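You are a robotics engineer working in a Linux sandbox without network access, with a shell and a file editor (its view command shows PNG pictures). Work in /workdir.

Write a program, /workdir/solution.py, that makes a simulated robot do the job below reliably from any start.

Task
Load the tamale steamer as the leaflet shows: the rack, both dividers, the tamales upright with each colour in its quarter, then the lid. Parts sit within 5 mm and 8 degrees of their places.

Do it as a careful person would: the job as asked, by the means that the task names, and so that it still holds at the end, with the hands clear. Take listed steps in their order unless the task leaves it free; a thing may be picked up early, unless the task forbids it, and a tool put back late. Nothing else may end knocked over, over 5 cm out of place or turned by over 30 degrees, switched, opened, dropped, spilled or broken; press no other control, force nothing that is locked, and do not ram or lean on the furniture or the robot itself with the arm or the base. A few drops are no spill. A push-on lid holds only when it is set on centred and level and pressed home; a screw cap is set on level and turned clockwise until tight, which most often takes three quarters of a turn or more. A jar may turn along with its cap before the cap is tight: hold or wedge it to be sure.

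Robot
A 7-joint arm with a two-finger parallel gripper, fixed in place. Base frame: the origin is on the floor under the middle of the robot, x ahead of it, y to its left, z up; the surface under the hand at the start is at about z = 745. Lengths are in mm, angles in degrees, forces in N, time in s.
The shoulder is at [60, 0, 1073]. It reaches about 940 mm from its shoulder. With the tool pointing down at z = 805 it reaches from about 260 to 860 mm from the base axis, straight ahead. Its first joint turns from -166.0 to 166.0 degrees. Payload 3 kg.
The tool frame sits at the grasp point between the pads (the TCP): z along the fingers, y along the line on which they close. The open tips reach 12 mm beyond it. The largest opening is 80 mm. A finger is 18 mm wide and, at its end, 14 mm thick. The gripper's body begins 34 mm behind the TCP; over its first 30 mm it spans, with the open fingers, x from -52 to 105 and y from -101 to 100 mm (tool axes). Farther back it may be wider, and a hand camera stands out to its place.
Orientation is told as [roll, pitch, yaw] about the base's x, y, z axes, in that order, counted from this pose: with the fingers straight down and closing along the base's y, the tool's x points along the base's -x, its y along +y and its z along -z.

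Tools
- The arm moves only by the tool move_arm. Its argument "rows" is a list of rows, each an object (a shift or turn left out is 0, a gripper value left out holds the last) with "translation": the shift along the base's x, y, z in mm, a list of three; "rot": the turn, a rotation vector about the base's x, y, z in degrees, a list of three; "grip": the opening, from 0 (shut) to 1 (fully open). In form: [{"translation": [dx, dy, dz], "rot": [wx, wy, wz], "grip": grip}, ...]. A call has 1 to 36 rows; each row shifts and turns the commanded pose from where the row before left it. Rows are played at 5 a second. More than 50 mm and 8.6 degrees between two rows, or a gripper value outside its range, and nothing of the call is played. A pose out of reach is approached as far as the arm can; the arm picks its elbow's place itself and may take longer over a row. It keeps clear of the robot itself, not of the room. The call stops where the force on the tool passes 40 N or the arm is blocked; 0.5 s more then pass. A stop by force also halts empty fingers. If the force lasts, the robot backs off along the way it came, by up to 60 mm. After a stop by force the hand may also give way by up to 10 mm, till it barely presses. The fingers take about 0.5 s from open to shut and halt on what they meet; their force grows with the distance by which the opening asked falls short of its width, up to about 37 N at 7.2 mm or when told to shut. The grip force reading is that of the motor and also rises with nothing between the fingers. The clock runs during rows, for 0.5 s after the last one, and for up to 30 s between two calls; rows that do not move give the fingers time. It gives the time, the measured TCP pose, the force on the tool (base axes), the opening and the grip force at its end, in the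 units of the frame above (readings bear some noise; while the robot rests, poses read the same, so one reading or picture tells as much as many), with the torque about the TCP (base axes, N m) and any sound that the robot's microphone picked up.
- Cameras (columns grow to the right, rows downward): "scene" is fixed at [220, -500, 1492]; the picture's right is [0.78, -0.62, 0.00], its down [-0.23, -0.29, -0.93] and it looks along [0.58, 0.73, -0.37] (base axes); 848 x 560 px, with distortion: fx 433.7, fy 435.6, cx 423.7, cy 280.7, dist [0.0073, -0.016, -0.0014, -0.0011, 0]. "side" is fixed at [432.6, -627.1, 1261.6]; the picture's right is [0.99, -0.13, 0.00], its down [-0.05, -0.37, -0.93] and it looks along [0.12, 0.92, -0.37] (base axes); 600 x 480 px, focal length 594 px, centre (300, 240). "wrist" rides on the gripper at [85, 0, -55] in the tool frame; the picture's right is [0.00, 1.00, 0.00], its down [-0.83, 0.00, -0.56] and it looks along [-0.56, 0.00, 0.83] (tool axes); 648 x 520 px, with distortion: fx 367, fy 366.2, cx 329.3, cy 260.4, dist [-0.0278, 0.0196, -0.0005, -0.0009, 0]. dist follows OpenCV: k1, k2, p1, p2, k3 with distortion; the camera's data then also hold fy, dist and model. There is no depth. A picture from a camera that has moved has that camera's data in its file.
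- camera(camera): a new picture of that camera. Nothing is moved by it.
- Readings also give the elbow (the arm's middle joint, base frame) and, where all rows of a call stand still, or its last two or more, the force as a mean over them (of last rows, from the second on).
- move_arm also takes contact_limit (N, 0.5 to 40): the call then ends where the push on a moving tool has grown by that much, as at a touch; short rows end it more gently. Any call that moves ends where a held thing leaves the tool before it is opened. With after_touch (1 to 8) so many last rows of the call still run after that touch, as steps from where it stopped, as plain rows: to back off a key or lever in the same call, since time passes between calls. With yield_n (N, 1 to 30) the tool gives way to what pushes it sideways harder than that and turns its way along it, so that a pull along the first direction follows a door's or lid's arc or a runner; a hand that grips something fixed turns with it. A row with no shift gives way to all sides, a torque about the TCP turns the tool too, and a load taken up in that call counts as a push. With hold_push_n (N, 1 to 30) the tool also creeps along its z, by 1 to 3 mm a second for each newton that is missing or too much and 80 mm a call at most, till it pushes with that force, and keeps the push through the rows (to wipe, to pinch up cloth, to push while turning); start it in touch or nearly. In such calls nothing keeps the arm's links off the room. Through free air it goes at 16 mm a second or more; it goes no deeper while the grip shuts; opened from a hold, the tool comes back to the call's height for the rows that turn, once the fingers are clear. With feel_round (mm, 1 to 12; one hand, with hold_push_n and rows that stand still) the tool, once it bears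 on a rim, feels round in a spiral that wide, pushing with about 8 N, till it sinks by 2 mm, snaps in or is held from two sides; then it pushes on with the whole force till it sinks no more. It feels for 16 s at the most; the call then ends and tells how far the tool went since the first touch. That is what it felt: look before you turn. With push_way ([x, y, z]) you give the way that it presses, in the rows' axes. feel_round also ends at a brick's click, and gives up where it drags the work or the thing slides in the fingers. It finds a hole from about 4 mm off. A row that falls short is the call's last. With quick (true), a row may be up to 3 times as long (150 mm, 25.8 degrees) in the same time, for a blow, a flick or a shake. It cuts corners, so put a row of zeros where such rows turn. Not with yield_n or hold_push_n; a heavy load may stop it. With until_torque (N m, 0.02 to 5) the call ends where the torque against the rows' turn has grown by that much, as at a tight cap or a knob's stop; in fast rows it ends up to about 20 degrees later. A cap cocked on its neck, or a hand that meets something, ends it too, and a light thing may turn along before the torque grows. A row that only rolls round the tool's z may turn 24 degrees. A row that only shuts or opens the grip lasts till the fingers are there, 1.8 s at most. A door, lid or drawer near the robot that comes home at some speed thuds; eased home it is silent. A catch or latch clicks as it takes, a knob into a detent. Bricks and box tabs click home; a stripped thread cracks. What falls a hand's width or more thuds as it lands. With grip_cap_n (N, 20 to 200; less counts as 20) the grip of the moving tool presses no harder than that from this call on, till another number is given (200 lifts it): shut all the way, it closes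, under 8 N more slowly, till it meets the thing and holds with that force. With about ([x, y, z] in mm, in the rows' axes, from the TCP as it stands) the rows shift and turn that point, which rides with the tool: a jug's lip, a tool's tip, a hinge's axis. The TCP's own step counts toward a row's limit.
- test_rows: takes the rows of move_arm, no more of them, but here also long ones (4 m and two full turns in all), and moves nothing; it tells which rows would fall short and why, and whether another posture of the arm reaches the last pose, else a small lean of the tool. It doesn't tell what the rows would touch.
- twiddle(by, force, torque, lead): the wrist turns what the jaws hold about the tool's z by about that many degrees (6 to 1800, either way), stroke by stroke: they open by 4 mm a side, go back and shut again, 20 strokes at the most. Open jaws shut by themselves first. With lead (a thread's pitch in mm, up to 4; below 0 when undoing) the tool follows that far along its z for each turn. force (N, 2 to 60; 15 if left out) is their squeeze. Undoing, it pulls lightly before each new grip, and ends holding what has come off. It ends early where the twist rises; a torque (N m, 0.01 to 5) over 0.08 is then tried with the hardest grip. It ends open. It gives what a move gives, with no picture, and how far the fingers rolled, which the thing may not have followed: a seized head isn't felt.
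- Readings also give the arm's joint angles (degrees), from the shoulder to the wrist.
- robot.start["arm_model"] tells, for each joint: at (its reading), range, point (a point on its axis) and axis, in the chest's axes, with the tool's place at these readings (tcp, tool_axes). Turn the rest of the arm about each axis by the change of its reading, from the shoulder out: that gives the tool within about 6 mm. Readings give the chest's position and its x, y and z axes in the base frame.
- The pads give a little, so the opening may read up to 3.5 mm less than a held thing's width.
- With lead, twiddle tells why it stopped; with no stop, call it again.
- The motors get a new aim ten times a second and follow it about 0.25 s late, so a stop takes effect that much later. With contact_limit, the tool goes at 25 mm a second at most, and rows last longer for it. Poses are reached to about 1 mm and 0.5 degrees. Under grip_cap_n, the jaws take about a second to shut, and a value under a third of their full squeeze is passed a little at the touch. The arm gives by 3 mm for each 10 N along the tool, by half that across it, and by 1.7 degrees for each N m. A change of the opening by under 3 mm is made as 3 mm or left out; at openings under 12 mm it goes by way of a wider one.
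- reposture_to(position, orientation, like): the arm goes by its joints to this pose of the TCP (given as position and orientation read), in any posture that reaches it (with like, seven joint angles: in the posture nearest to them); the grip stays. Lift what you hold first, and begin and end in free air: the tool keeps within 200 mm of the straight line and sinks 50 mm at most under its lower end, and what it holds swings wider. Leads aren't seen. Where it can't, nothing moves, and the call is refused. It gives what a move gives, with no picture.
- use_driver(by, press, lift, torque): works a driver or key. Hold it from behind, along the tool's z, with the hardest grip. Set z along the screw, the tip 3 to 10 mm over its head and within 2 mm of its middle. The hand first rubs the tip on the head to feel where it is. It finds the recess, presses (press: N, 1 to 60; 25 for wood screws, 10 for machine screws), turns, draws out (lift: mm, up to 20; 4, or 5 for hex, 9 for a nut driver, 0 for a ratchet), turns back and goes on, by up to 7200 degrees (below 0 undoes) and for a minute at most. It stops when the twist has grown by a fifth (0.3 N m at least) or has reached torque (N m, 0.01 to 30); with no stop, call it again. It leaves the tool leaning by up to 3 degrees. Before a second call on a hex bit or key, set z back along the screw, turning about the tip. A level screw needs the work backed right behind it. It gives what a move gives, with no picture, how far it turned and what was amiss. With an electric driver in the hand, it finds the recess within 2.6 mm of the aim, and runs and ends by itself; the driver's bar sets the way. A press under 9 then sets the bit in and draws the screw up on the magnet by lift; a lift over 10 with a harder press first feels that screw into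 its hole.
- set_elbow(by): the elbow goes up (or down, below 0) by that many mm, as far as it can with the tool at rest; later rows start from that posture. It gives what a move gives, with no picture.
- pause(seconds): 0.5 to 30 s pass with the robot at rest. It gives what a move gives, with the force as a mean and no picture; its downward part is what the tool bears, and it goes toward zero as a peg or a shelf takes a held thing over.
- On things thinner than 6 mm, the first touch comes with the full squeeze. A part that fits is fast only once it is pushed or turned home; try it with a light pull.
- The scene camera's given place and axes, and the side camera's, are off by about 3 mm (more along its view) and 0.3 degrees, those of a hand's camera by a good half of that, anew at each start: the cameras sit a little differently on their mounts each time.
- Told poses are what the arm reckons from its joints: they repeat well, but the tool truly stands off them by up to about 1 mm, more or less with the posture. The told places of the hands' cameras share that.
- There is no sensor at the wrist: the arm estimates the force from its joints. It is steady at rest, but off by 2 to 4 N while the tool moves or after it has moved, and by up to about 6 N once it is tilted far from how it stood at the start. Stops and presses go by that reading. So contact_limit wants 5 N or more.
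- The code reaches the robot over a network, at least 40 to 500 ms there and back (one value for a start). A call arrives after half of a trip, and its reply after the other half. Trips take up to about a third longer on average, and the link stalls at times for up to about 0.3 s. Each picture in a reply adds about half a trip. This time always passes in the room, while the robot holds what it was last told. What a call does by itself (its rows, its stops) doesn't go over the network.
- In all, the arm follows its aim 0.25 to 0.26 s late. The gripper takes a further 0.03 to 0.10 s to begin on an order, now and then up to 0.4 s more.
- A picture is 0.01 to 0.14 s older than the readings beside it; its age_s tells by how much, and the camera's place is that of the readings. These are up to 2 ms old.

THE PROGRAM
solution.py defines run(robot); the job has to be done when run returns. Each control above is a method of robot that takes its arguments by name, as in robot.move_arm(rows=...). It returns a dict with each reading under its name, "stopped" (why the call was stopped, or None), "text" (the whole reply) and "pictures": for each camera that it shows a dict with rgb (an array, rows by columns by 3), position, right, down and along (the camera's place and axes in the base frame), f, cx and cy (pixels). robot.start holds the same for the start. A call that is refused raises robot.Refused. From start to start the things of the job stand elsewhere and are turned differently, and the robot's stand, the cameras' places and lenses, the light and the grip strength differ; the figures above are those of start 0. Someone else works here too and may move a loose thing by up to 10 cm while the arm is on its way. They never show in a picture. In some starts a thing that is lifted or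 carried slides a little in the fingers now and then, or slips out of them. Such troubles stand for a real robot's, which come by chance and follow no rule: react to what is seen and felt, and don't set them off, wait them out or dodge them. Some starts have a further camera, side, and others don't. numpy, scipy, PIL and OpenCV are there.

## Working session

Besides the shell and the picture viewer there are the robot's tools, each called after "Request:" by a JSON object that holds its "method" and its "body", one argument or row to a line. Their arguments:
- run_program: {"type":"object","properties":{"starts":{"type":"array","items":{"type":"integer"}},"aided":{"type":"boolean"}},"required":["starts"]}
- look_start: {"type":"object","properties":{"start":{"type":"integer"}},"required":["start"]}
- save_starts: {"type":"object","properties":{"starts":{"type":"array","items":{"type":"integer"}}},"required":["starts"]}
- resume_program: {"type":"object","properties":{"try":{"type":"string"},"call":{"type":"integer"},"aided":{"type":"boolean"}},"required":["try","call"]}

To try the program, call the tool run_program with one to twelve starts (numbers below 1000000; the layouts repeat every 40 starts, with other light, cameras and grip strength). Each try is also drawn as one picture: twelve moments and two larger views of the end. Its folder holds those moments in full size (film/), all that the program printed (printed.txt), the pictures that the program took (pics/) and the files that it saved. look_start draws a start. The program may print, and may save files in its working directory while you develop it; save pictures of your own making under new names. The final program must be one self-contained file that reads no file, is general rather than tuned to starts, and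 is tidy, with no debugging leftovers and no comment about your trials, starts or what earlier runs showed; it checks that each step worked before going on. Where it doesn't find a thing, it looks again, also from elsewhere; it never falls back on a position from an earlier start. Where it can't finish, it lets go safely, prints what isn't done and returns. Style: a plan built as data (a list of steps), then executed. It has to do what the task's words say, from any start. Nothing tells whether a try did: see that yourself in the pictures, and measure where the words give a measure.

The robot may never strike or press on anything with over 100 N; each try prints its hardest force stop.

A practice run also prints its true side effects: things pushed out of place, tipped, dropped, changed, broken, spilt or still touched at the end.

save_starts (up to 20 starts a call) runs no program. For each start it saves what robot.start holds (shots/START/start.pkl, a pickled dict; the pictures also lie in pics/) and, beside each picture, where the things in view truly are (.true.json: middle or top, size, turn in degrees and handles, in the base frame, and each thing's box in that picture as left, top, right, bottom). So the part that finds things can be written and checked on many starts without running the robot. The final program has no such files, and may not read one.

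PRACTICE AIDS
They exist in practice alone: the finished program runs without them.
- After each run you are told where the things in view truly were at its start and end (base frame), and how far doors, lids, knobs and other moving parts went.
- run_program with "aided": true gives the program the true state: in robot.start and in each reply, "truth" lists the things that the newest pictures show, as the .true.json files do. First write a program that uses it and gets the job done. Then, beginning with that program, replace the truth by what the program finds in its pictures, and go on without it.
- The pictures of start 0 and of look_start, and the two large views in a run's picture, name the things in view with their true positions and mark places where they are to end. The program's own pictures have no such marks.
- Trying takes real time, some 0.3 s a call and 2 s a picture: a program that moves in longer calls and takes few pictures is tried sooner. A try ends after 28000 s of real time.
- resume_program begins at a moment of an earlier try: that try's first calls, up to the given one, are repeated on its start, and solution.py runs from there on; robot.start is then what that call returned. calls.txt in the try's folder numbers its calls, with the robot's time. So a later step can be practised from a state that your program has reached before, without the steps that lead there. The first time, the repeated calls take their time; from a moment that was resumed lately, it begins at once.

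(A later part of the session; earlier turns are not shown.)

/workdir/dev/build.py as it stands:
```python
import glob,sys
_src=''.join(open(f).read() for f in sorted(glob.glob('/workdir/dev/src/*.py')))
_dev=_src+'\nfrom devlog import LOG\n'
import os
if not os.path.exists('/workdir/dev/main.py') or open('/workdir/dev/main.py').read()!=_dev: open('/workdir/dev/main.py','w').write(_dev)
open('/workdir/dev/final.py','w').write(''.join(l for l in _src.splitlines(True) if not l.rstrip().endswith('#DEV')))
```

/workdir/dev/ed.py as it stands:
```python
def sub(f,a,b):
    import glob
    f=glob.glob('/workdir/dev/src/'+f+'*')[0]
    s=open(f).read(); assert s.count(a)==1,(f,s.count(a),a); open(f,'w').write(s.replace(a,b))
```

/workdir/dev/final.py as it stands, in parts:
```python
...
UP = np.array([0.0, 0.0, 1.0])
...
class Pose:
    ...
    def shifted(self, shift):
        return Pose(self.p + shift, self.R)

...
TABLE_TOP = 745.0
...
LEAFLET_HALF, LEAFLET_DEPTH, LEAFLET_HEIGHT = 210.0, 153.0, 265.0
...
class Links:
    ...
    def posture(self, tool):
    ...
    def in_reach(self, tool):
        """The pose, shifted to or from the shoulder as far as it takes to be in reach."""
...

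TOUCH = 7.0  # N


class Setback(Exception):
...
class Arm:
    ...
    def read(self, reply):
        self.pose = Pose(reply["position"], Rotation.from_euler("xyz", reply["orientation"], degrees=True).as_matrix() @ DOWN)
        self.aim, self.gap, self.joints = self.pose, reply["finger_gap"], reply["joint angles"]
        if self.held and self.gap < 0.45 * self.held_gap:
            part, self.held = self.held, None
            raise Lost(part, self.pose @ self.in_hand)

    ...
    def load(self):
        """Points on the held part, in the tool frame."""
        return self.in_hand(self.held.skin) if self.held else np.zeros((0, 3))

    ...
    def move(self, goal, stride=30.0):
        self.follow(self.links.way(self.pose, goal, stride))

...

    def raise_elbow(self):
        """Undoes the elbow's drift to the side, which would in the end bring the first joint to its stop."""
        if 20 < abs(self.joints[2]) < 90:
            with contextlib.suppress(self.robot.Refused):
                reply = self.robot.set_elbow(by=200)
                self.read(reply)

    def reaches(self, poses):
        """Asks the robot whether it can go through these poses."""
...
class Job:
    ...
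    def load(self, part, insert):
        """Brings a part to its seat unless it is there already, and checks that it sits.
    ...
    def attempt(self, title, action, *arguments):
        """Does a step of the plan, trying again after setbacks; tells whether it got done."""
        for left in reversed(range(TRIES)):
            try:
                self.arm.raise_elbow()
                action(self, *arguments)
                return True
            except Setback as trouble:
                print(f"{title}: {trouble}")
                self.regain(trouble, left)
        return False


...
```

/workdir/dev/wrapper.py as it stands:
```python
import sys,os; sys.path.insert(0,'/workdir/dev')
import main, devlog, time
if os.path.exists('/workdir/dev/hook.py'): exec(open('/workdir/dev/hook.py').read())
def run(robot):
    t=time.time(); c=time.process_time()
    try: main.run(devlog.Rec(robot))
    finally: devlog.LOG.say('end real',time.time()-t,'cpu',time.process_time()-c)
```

```bash
cd /workdir; grep '  mv\|==' runs/034_start71/log.txt | sed 's/ err.* q \[/ q [/' | cut -c1-120 | awk '/==/ || /elbow/ || NR%3==0' | head -90; python3 - <<'EOF'
import cv2,glob,os
F=sorted(glob.glob('/workdir/runs/034_start2/pics/*.png'),key=lambda f:int(os.path.basename(f).split('_')[0]))
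im=cv2.imread(F[-2]); cv2.imwrite('/workdir/dev/m1.png',cv2.resize(im,None,fx=1.6,fy=1.6,interpolation=cv2.INTER_CUBIC))
EOF
```

```text
[0] == find the board
[3] == find the parts
[11]   mv [ 288.8  554.9 1123.4] q [ 62  31   3  65   9 114  21] D681 bend65 roll7 tw-21   
[12] == measure the hand camera
[17]   mv [ 71.4 467.9 925.8] q [ 77   0  12 143   0  37  54] D384 bend37 roll0 tw-54   
[21] == measure the pot
[23]   mv [ 470.2  368.1 1031.3] q [ 51  22 -12  93   4  95 -12] D604 bend85 roll1 tw9   
[25] == put the rack in
[27]   mv [109.8 488.2 899.6] q [ 72   6  12 142  -7  28  33] D387 bend28 roll3 tw-31   
[31]   mv [115.  494.6 860. ] q [ 77  12   6 141  -9  22  34] D393 bend22 roll4 tw-31   
[34]   mv [115.4 494.3 855.2] q [ 77  13   6 141 -10  22  34] D393 bend22 roll4 tw-31   
[40]   mv [463.9 337.7 858.9] q [ 55  17 -14 132   8  31 -11] D437 bend31 roll0 tw6 {'contact_limit': 7.0}  
[44]   mv [ 488.4  356.3 1038. ] q [ 52  24 -15  88   5  99  -4] D619 bend81 roll0 tw-0   
[46] == put the lower divider in
[48]   mv [265.9 579.4 918.9] q [ 67  22   4 112  -2  46 -64] D529 bend46 roll0 tw65   
[52]   mv [279.9 628.3 870. ] q [ 67  34   4 100  -4  45 -62] D578 bend45 roll0 tw65   
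[55]   mv [280.  628.7 865.1] q [ 68  35   4 100  -3  45 -63] D578 bend45 roll0 tw64   
[60]   mv [464.2 338.3 965.6] q [ 44   4  -4 130   0  46 -96] D450 bend46 roll0 tw96 {'contact_limit': 7.0}  
[63]   mv [463.9 338.6 862.3] q [ 47  16  -7 132   4  32 -98] D439 bend32 roll0 tw95 {'contact_limit': 7.0} STOP stopped
[67]   mv [ 488.1  356.  1038.3] q [ 53  24 -16  89   4  99  -4] D618 bend81 roll0 tw-0   
[69] == put the upper divider in
[71]   mv [300.3 614.8 919.1] q [ 64  29   5 101  -3  50 -64] D576 bend50 roll0 tw66   
[75]   mv [329.  650.  869.3] q [ 64  41   5  89  -5  50 -65] D615 bend50 roll0 tw68   
[78]   mv [328.9 649.3 865.3] q [ 64  41   4  90  -3  50 -66] D615 bend50 roll0 tw68   
[83]   mv [448.  322.5 965. ] q [ 49   1  -9 135   0  44  -6] D427 bend44 roll0 tw6 {'contact_limit': 7.0}  
[86]   mv [449.8 324.  863.3] q [ 52  14 -11 136   6  30 -10] D419 bend30 roll0 tw6 {'contact_limit': 7.0} STOP stopped 
[90]   mv [ 488.3  356.7 1038.3] q [ 49  24 -11  88   3  99  -3] D618 bend81 roll0 tw-0   
[92] == centre the rack and the dividers
[94]   mv [ 488.3  356.8 1038.4] q [ 49  24 -11  88   3  99  -3] D618 bend81 roll0 tw-0   
[95] == stand the first green tamale in
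[99]   mv [511.  198.1 927.5] q [ 46   4 -22 138   3  38  66] D409 bend39 roll0 tw-68 {'grip': np.float64(52.0)}  
[102]   mv [510.4 197.5 852.4] q [ 48  14 -23 139  11  28  61] D404 bend28 roll0 tw-69 {'contact_limit': 7.0}  
[106]   mv [ 520.3  316.6 1009.6] q [ 52   6 -18 121   2  53  68] D491 bend53 roll0 tw-70   
[111]   mv [517.3 315.8 887.1] q [ 54  18 -19 127  10  36  63] D465 bend36 roll0 tw-70 {'grip': 35.0}  
[115]   mv [ 488.8  356.3 1038.7] q [47 24 -9 88  3 99 -2] D619 bend81 roll0 tw-0 {'grip': 80.0}  
[116] == stand the second green tamale in
[120]   mv [414.8 486.6 927.6] q [ 55  19  -1 115   0  46 -21] D519 bend46 roll0 tw21 {'grip': np.float64(52.0)}  
[123]   mv [415.1 484.  852.7] q [ 54  27  -1 116   0  37 -22] D513 bend37 roll0 tw22 {'contact_limit': 7.0}  
[127]   mv [ 519.5  361.1 1010.4] q [ 45  10  -8 116   2  55  -5] D517 bend55 roll0 tw4   
[132]   mv [518.4 360.  885.6] q [ 48  21 -10 120   4  39  -7] D495 bend39 roll1 tw3 {'grip': 35.0}  
[136]   mv [ 488.8  357.1 1038.5] q [47 24 -9 88  3 99 -2] D619 bend81 roll0 tw0 {'grip': 80.0}  
[137] == stand the first red tamale in
[141]   mv [184.4 358.5 919.7] q [ 64 -13   7 159   4  34  23] D297 bend34 roll0 tw-25 {'grip': np.float64(52.0)}  
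[144]   mv [183.9 358.2 844.1] q [ 62   1   8 160  -1  19  26] D291 bend19 roll0 tw-26 {'contact_limit': 7.0}  
[148]   mv [ 485.2  394.8 1010. ] q [ 52   9  -9 116   1  54 -42] D513 bend55 roll0 tw41   
[153]   mv [484.6 394.7 885.1] q [ 53  21 -10 121   6  39 -46] D492 bend39 roll0 tw42 {'grip': 35.0}  
[157]   mv [ 488.4  356.4 1038.5] q [ 55  24 -18  89   6  99  -5] D618 bend81 roll0 tw0 {'grip': 80.0}  
[158] == stand the second red tamale in
[162]   mv [396.5 557.  927.4] q [ 70  27 -12 103   7  50  10] D566 bend50 roll0 tw-14 {'grip': np.float64(52.0)}  
[165]   mv [397.4 555.6 854. ] q [ 68  34 -10 104   8  42   8] D562 bend42 roll0 tw-14 {'contact_limit': 7.0}  
[169]   mv [ 440.8  394.4 1010.5] q [ 52   4  -6 123   0  53 -86] D482 bend53 roll0 tw86   
[174]   mv [439.  394.8 885.5] q [ 55  16  -9 128   4  36 -86] D459 bend36 roll0 tw83 {'grip': 35.0}  
[178]   mv [ 488.5  356.4 1037.9] q [ 57  25 -21  88   6  99  -6] D618 bend81 roll0 tw0 {'grip': 80.0}  
[179] == stand the first pink tamale in
[180]   mv [ 488.5  356.4 1037.9] q [ 57  25 -21  88   6  99  -6] D618 bend81 roll0 tw0 {'elbow': [195.9, 154.9, 1326.9]
[182]   mv [322.9 429.4 928.2] q [ 74   5 -16 136   2  40  57] D421 bend40 roll0 tw-58   
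[186]   mv [321.7 429.  887.6] q [ 73  10 -14 137   4  34  56] D415 bend33 roll0 tw-59   
[189]   mv [321.1 428.7 883.3] q [ 76  11 -17 137   6  33  55] D415 bend33 roll0 tw-59   
[195]   mv [407.2 358.6 887.7] q [ 70  10 -24 138   9  32  42] D408 bend32 roll1 tw-47 {'contact_limit': 7.0}  
[199]   mv [ 488.9  356.3 1037.9] q [ 59  26 -24  88   8 100  -6] D620 bend81 roll0 tw0   
[201] == stand the second pink tamale in
[202]   mv [ 488.8  356.3 1037.8] q [ 59  26 -24  88   8 100  -6] D620 bend81 roll0 tw0 {'elbow': [193.0, 159.1, 1325.0]
[207]   mv [605.4 247.4 928.1] q [  39   19  -16  116    7   45 -101] D514 bend45 roll0 tw96   
[210]   mv [606.8 246.9 853. ] q [  40   28  -15  116   11   37 -103] D512 bend37 roll0 tw95 {'grip': 0}  
[216]   mv [ 406.1  315.  1010. ] q [ 53  -9 -11 139  -3  50   8] D406 bend50 roll1 tw-7   
[219]   mv [406.5 315.3 932.5] q [ 52  -1 -10 143  -2  38   7] D386 bend38 roll1 tw-7   
[223] == stand the first yellow tamale in
[228]   mv [644.5 304.2 927.7] q [ 40  29 -14 101   8  51  -8] D574 bend51 roll0 tw3   
[231]   mv [644.7 304.9 853. ] q [ 40  36 -14 102  12  44  -9] D572 bend43 roll0 tw2 {'grip': 0}  
[237]   mv [ 441.   281.1 1010.4] q [ 44  -8  -8 137  -1  51 -44] D413 bend51 roll0 tw45   
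[240]   mv [441.1 280.4 930.1] q [ 43   0  -7 142   0  39 -46] D392 bend39 roll0 tw46   
[244] == stand the second yellow tamale in
[249]   mv [389.3 -86.2 879.6] q [ 38 -24 -68 168  64  24  42] D256 bend27 roll49 tw-37 {'grip': np.float64(52.0)}  
[252]   mv [466.8  -3.6 763.6] q [ 51  38 -54 152 121  66  28] D345 bend11 roll64 tw-23 {'contact_limit': 7.0}  
[256]   mv [518.2  -2.5 991.6] q [ 106   22 -117  144   65   62    8] D367 bend38 roll32 tw-21   
[260]   mv [660.8   1.2 852.2] q [ 134  -72 -118   75  -28   97 -130] D657 bend77 roll12 tw157   
[263]   mv [660.8   1.3 877.2] q [ 133  -71 -116   75  -27   99 -128] D656 bend76 roll12 tw157   
[268]   mv [660.5   3.3 928.6] q [ 118  -47 -108  112  -51   62 -118] D516 bend46 roll0 tw150 {'grip': np.float64(52.0)}
[271]   mv [661.9   2.3 852.6] q [ 122  -53 -116  112  -58   56 -114] D514 bend37 roll0 tw150 {'contact_limit': 7.0}  
[275]   mv [ 483.5  280.5 1009.7] q [119 -26 -82 131 -31  56 -74] D438 bend49 roll0 tw96   
[280]   mv [484.3 281.5 887.3] q [ 144  -31 -111  133  -43   44  -72] D422 bend34 roll0 tw102 {'grip': 35.0}  
[286]   mv [ 494.2  333.5 1038.1] q [ 156  -34 -113  100   -8   87   52] D580 bend76 roll14 tw-32 {'grip': 80.0}  
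[287] == check all the tamales
[296]   mv [ 494.2  333.6 1038.1] q [ 156  -34 -113  100   -8   87   52] D580 bend77 roll13 tw-32   
[311]   mv [ 493.6  332.2 1038.3] q [ 155  -34 -113  100   -8   87   52] D579 bend76 roll14 tw-32   
[326]   mv [ 494.3  332.4 1038.3] q [ 156  -34 -113  100   -8   88   52] D581 bend77 roll13 tw-32   
[327] == put the lid on
[331]   mv [705.6 155.7 876.9] q [ 150  -48 -128   98  -43   56   38] D578 bend47 roll1 tw-12 {'grip': np.float64(52.0)}
[334]   mv [706.5 155.4 797. ] q [ 151  -59 -129   95  -55   54   -2] D582 bend39 roll0 tw31 {'contact_limit': 7.0}  
[338]   mv [462.9 337.1 954.4] q [ 142  -27 -100  129  -35   52   34] D446 bend44 roll0 tw-9   
```

View /workdir/dev/m1.png

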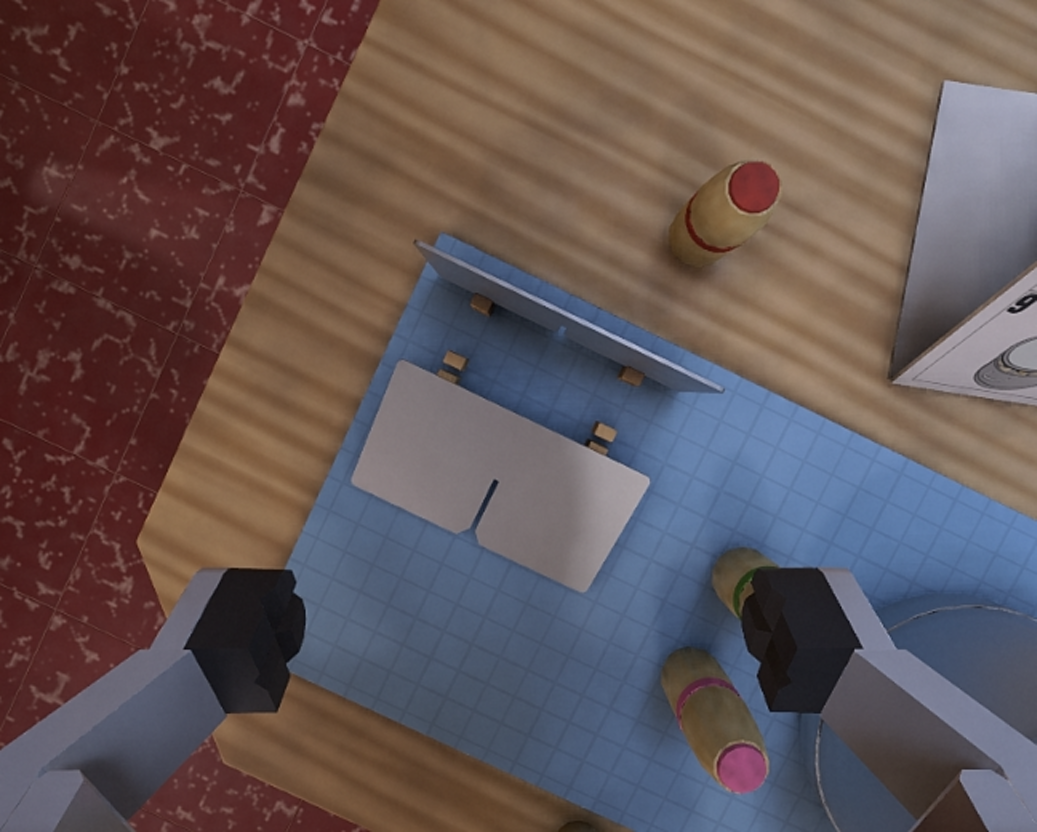

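```bash
cd /workdir; cat > solution.py <<'EOF'
import numpy as np
def run(robot):
    s=robot.start
    print(s['position'],s['orientation'],s['joint angles'])
    def go(tag,**k):
        try:
            r=robot.reposture_to(**k); print(tag,r['time_s'],r['position'],r['orientation'],r['joint angles'],r['stopped'],'|',r['text'][-200:].replace('\n',' '))
        except robot.Refused as e: print(tag,'REFUSED',e)
    P=[494.2,333.5,1100]; O=[0,31,27]
    flip=[156,-34,-113,100,-8,87,52]
    go('to',position=P,orientation=O,like=s['joint angles'])
    go('flip',position=P,orientation=O,like=flip)
    go('back same pose',position=P,orientation=O,like=s['joint angles'])
    go('flip',position=P,orientation=O,like=flip)
    go('back home',position=s['position'],orientation=s['orientation'],like=s['joint angles'])
    go('flip',position=P,orientation=O,like=[-24,34,67,100,-8,87,52])
    go('flip',position=P,orientation=O,like=flip)
    go('back home',position=s['position'],orientation=s['orientation'],like=s['joint angles'])
EOF
python3 - <<'EOF'
import pickle,numpy as np
for s in range(40):
    d=pickle.load(open(f'/workdir/shots/{s}/start.pkl','rb')); print(s,d['position'],np.round(d['joint angles']).astype(int).tolist(),end=' | ')
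EOF
```

```text
0 [324.1, 456.7, 1072.1] [59, -3, 1, 122, 0, 61, 60] | 1 [384.2, 315.3, 1088.1] [43, -17, 1, 135, 0, 62, 44] | 2 [364.4, 232.7, 1148.0] [36, -32, 2, 138, 1, 73, 37] | 3 [503.9, -47.9, 1130.3] [-4, -20, -2, 131, -1, 69, -6] | 4 [399.8, 93.7, 1145.9] [13, -38, 2, 143, 1, 75, 14] | 5 [411.6, 284.3, 1067.4] [38, -16, 1, 137, 0, 59, 39] | 6 [348.0, 357.4, 1139.3] [50, -18, 1, 128, 0, 70, 51] | 7 [370.0, -192.2, 1051.7] [-26, -32, -6, 152, -4, 59, -29] | 8 [368.3, 259.1, 1125.9] [39, -28, 1, 138, 0, 69, 40] | 9 [-85.3, -412.2, 1079.9] [-108, -19, -2, 138, -1, 62, -109] | 10 [294.6, 476.0, 1109.4] [62, -4, 2, 118, 0, 66, 64] | 11 [370.3, 329.1, 1066.2] [46, -16, 0, 137, 0, 59, 47] | 12 [481.4, 60.1, 1067.7] [8, -21, 0, 141, 0, 60, 8] | 13 [376.5, 151.1, 1116.8] [23, -38, 2, 147, 1, 71, 24] | 14 [378.9, 78.9, 1113.4] [19, -42, -4, 150, -3, 72, 16] | 15 [288.3, 380.9, 1117.9] [80, -21, -19, 133, -7, 68, 65] | 16 [396.0, 147.6, 1071.8] [22, -32, 2, 150, 1, 62, 23] | 17 [228.8, 451.4, 1089.8] [69, -12, 0, 129, 0, 63, 70] | 18 [402.5, 80.0, 1100.8] [12, -37, 1, 149, 1, 68, 13] | 19 [474.5, 81.3, 1100.4] [11, -23, 0, 138, 0, 65, 11] | 20 [135.9, 437.5, 1105.8] [78, -19, 2, 134, 1, 65, 80] | 21 [417.8, 294.7, 1053.3] [40, -13, 0, 136, 0, 57, 40] | 22 [202.4, 433.1, 1097.4] [72, -17, 0, 133, 0, 64, 72] | 23 [267.7, 454.2, 1080.8] [65, -9, 0, 127, 0, 62, 65] | 24 [399.9, 210.3, 1088.2] [32, -27, 0, 143, 0, 64, 32] | 25 [393.5, 283.7, 1065.3] [39, -18, 1, 139, 0, 59, 40] | 26 [353.1, 295.8, 1098.2] [44, -24, 1, 140, 0, 65, 45] | 27 [176.1, 509.3, 1104.3] [76, -6, 1, 120, 0, 66, 77] | 28 [427.9, 311.0, 1123.6] [38, -13, 2, 126, 0, 68, 40] | 29 [391.2, 124.6, 1070.9] [24, -35, -3, 152, -2, 63, 22] | 30 [337.5, -348.4, 1111.5] [1, -29, -46, 132, -22, 70, -33] | 31 [323.3, 439.7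, 1118.0] [58, -8, 1, 121, 0, 67, 59] | 32 [553.7, -47.0, 1128.9] [-3, -11, -2, 122, 0, 69, -5] | 33 [207.8, 506.5, 1135.7] [73, -6, 1, 116, 0, 70, 74] | 34 [407.9, 262.7, 1042.1] [35, -17, 2, 142, 1, 55, 37] | 35 [504.5, 30.2, 1058.0] [3, -17, 1, 139, 0, 58, 4] | 36 [398.3, 98.1, 1131.3] [14, -38, 2, 145, 1, 73, 15] | 37 [389.6, 129.9, 1099.2] [21, -36, 0, 149, 0, 68, 21] | 38 [388.7, 19.7, 1126.0] [6, -42, -2, 148, -2, 74, 5] | 39 [541.7, 3.3, 1113.9] [0, -13, 0, 127, 0, 66, 0] | 
```

Request:
{"method": "run_program", "body": {
  "starts": [71],
  "aided": true
}}

```text
start 71: the program ran to its end; ended at 32 s after 8 calls; force stops 0; side effects: none; picture: runs/035_start71/film.png
truly, at the start (base frame, mm): small tamale pot middle [463.0, 336.0, 821.0], turned -45.0 degrees; steamer rack middle [116.0, 496.0, 786.0], turned 147.0 degrees; lower divider middle [279.0, 626.0, 799.0], turned -45.0 degrees; upper divider middle [315.0, 661.0, 799.0], turned -45.0 degrees; frozen green tamale middle [414.0, 482.0, 804.0], turned -10.0 degrees; frozen green tamale middle [509.0, 195.0, 804.0], turned 40.0 degrees; frozen red tamale middle [183.0, 357.0, 795.0], turned -172.0 degrees; frozen red tamale middle [397.0, 554.0, 804.0], turned 126.0 degrees; frozen pink tamale middle [605.0, 245.0, 804.0], turned -45.0 degrees; frozen pink tamale middle [321.0, 427.0, 804.0], turned -45.0 degrees; frozen yellow tamale middle [644.0, 302.0, 804.0], turned 81.0 degrees; frozen yellow tamale middle [486.0, 15.0, 763.0], turned 136.0 degrees; glass steamer lid middle [704.0, 153.0, 777.0], turned 39.0 degrees; blue board middle [463.0, 336.0, 760.0], turned -45.0 degrees
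truly, at the end (base frame, mm): small tamale pot middle [463.0, 336.0, 821.0], turned -45.0 degrees; steamer rack middle [116.0, 496.0, 786.0], turned 147.0 degrees; lower divider middle [279.0, 626.0, 799.0], turned -45.0 degrees; upper divider middle [315.0, 661.0, 799.0], turned -45.0 degrees; frozen green tamale middle [414.0, 482.0, 804.0], turned -10.0 degrees; frozen green tamale middle [509.0, 195.0, 804.0], turned 40.0 degrees; frozen red tamale middle [183.0, 357.0, 795.0], turned -172.0 degrees; frozen red tamale middle [397.0, 554.0, 804.0], turned 126.0 degrees; frozen pink tamale middle [605.0, 245.0, 804.0], turned -45.0 degrees; frozen pink tamale middle [321.0, 427.0, 804.0], turned -45.0 degrees; frozen yellow tamale middle [644.0, 302.0, 804.0], turned 81.0 degrees; frozen yellow tamale middle [486.0, 15.0, 763.0], turned 136.0 degrees; glass steamer lid middle [704.0, 153.0, 777.0], turned 39.0 degrees; blue board middle [463.0, 336.0, 760.0], turned -45.0 degrees
.1] [54.2, -18.7, -0.1, 134.1, 0.0, 64.6, 54.0]
to 2.2 [494.1, 333.4, 1099.8] [-0.1, 31.1, 27.1] [34.7, 19.9, 1.2, 85.1, 4.2, 105.8, 8.8] None | orce: 0.1 joint angles: [34.7, 19.9, 1.2, 85.1, 4.2, 105.8, 8.8] elbow: [210.8, 107.3, 1341.9] chest position: [0.0, 0.1, 1073.0] chest axes: [[1.0, -0.0001, 0.0], [0.0001, 1.0, 0.0], [0.0, 0.0, 1.0]]
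flip 6.6 [494.3, 333.6, 1099.7] [0.1, 31.1, 27.3] [163.6, -42.2, -105.8, 83.9, -24.2, 110.7, 32.6] None | 0 joint angles: [163.6, -42.2, -105.8, 83.9, -24.2, 110.7, 32.6] elbow: [302.2, 10.9, 1291.9] chest position: [-0.1, 0.1, 1073.0] chest axes: [[1.0, 0.0001, 0.0], [-0.0001, 1.0, 0.0], [0.0, 0.0, 1.0]]
back same pose 11.1 [495.1, 333.2, 1100.0] [0.2, 31.0, 27.1] [33.2, 19.9, 2.8, 85.2, 4.1, 105.6, 9.1] None | pper_force: 0.0 joint angles: [33.2, 19.9, 2.8, 85.2, 4.1, 105.6, 9.1] elbow: [213.0, 104.9, 1341.8] chest position: [-0.1, 0.1, 1073.0] chest axes: [[1.0, 0.0, 0.0], [0.0, 1.0, 0.0], [0.0, 0.0, 1.0]]
flip 15.5 [494.3, 333.3, 1099.9] [-0.1, 30.9, 26.9] [163.4, -41.9, -105.8, 84.2, -24.0, 110.5, 32.8] None | 0 joint angles: [163.4, -41.9, -105.8, 84.2, -24.0, 110.5, 32.8] elbow: [301.1, 11.1, 1293.1] chest position: [-0.1, 0.1, 1073.0] chest axes: [[1.0, 0.0001, 0.0], [-0.0001, 1.0, 0.0], [0.0, 0.0, 1.0]]
back home 19.4 [322.2, 361.9, 1101.9] [0.1, -0.1, 0.2] [54.7, -18.8, -0.6, 134.2, -0.2, 64.5, 54.1] None | : 0.0 joint angles: [54.7, -18.8, -0.6, 134.2, -0.2, 64.5, 54.1] elbow: [46.9, -19.9, 1398.9] chest position: [-0.1, 0.2, 1073.0] chest axes: [[1.0, 0.0, 0.0], [0.0, 1.0, -0.0001], [0.0, 0.0001, 1.0]]
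flip 22.3 [494.7, 333.3, 1100.4] [0.2, 30.8, 27.1] [-13.5, 35.9, 66.5, 84.6, -18.7, 108.4, 28.2] None |  0.0 joint angles: [-13.5, 35.9, 66.5, 84.6, -18.7, 108.4, 28.2] elbow: [284.0, 23.9, 1310.0] chest position: [-0.1, 0.1, 1073.0] chest axes: [[1.0, -0.0001, 0.0], [0.0001, 1.0, 0.0], [0.0, 0.0, 1.0]]
flip 28.2 [493.7, 333.7, 1099.7] [0.3, 30.9, 27.1] [163.2, -41.8, -105.7, 84.3, -23.8, 110.2, 32.7] None | rce: 0.0 joint angles: [163.2, -41.8, -105.7, 84.3, -23.8, 110.2, 32.7] elbow: [301.1, 10.0, 1292.9] chest position: [-0.1, 0.1, 1073.0] chest axes: [[1.0, 0.0, 0.0], [0.0, 1.0, 0.0], [0.0, 0.0, 1.0]]
back home 32.0 [322.4, 362.0, 1101.9] [0.3, 0.0, 0.3] [54.8, -18.8, -0.7, 134.2, -0.1, 64.4, 53.8] None | r_force: 0.1 joint angles: [54.8, -18.8, -0.7, 134.2, -0.1, 64.4, 53.8] elbow: [47.0, -19.9, 1399.0] chest position: [-0.1, 0.1, 1073.0] chest axes: [[1.0, 0.0, 0.0], [0.0, 1.0, 0.0], [0.0, 0.0, 1.0]]
```

```bash
cd /workdir/dev; cat > /tmp/e.py <<'EOF'
import sys; sys.path.insert(0,'/workdir/dev')
from ed import sub
sub('50','''    def raise_elbow(self):
        """Undoes the elbow's drift to the side, which would in the end bring the first joint to its stop."""
        if 20 < abs(self.joints[2]) < 90:
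            with contextlib.suppress(self.robot.Refused):
                reply = self.robot.set_elbow(by=200)
                LOG.move(self, reply, self.pose, {"elbow": reply["elbow"], "t": reply["time_s"], "text": reply["text"][:100]})  #DEV
                self.read(reply)
''','''    def straighten(self):
        """Undoes the elbow's drift to the side, which would in the end bring the first joint to its stop.

        An upper arm that has rolled right over is turned back by going, from high up, to the first posture."""
        first, roll = self.robot.start, abs(self.joints[2])
        with contextlib.suppress(self.robot.Refused):
            if 20 < roll < 90:
                self.read(self.robot.set_elbow(by=200))
                LOG.say("elbow", self.joints)  #DEV
            elif roll >= 90 and not self.held:
                self.move(self.links.in_reach(self.pose.shifted(max(0, CLEAR_HEIGHT - self.pose.p[2]) * UP)))
                self.read(self.robot.reposture_to(
                    position=first["position"], orientation=first["orientation"], like=first["joint angles"]))
                LOG.say("reposture", self.joints)  #DEV
''')
sub('50','''TOUCH = 7.0  # N
''','''TOUCH = 7.0  # N
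CLEAR_HEIGHT = TABLE_TOP + LEAFLET_HEIGHT + 90
''')
sub('60','self.arm.raise_elbow()','self.arm.straighten()')
EOF
python3 /tmp/e.py; python3 build.py; cp wrapper.py ../solution.py; ls hook.py
```

```text
ls: cannot access 'hook.py': No such file or directory
```

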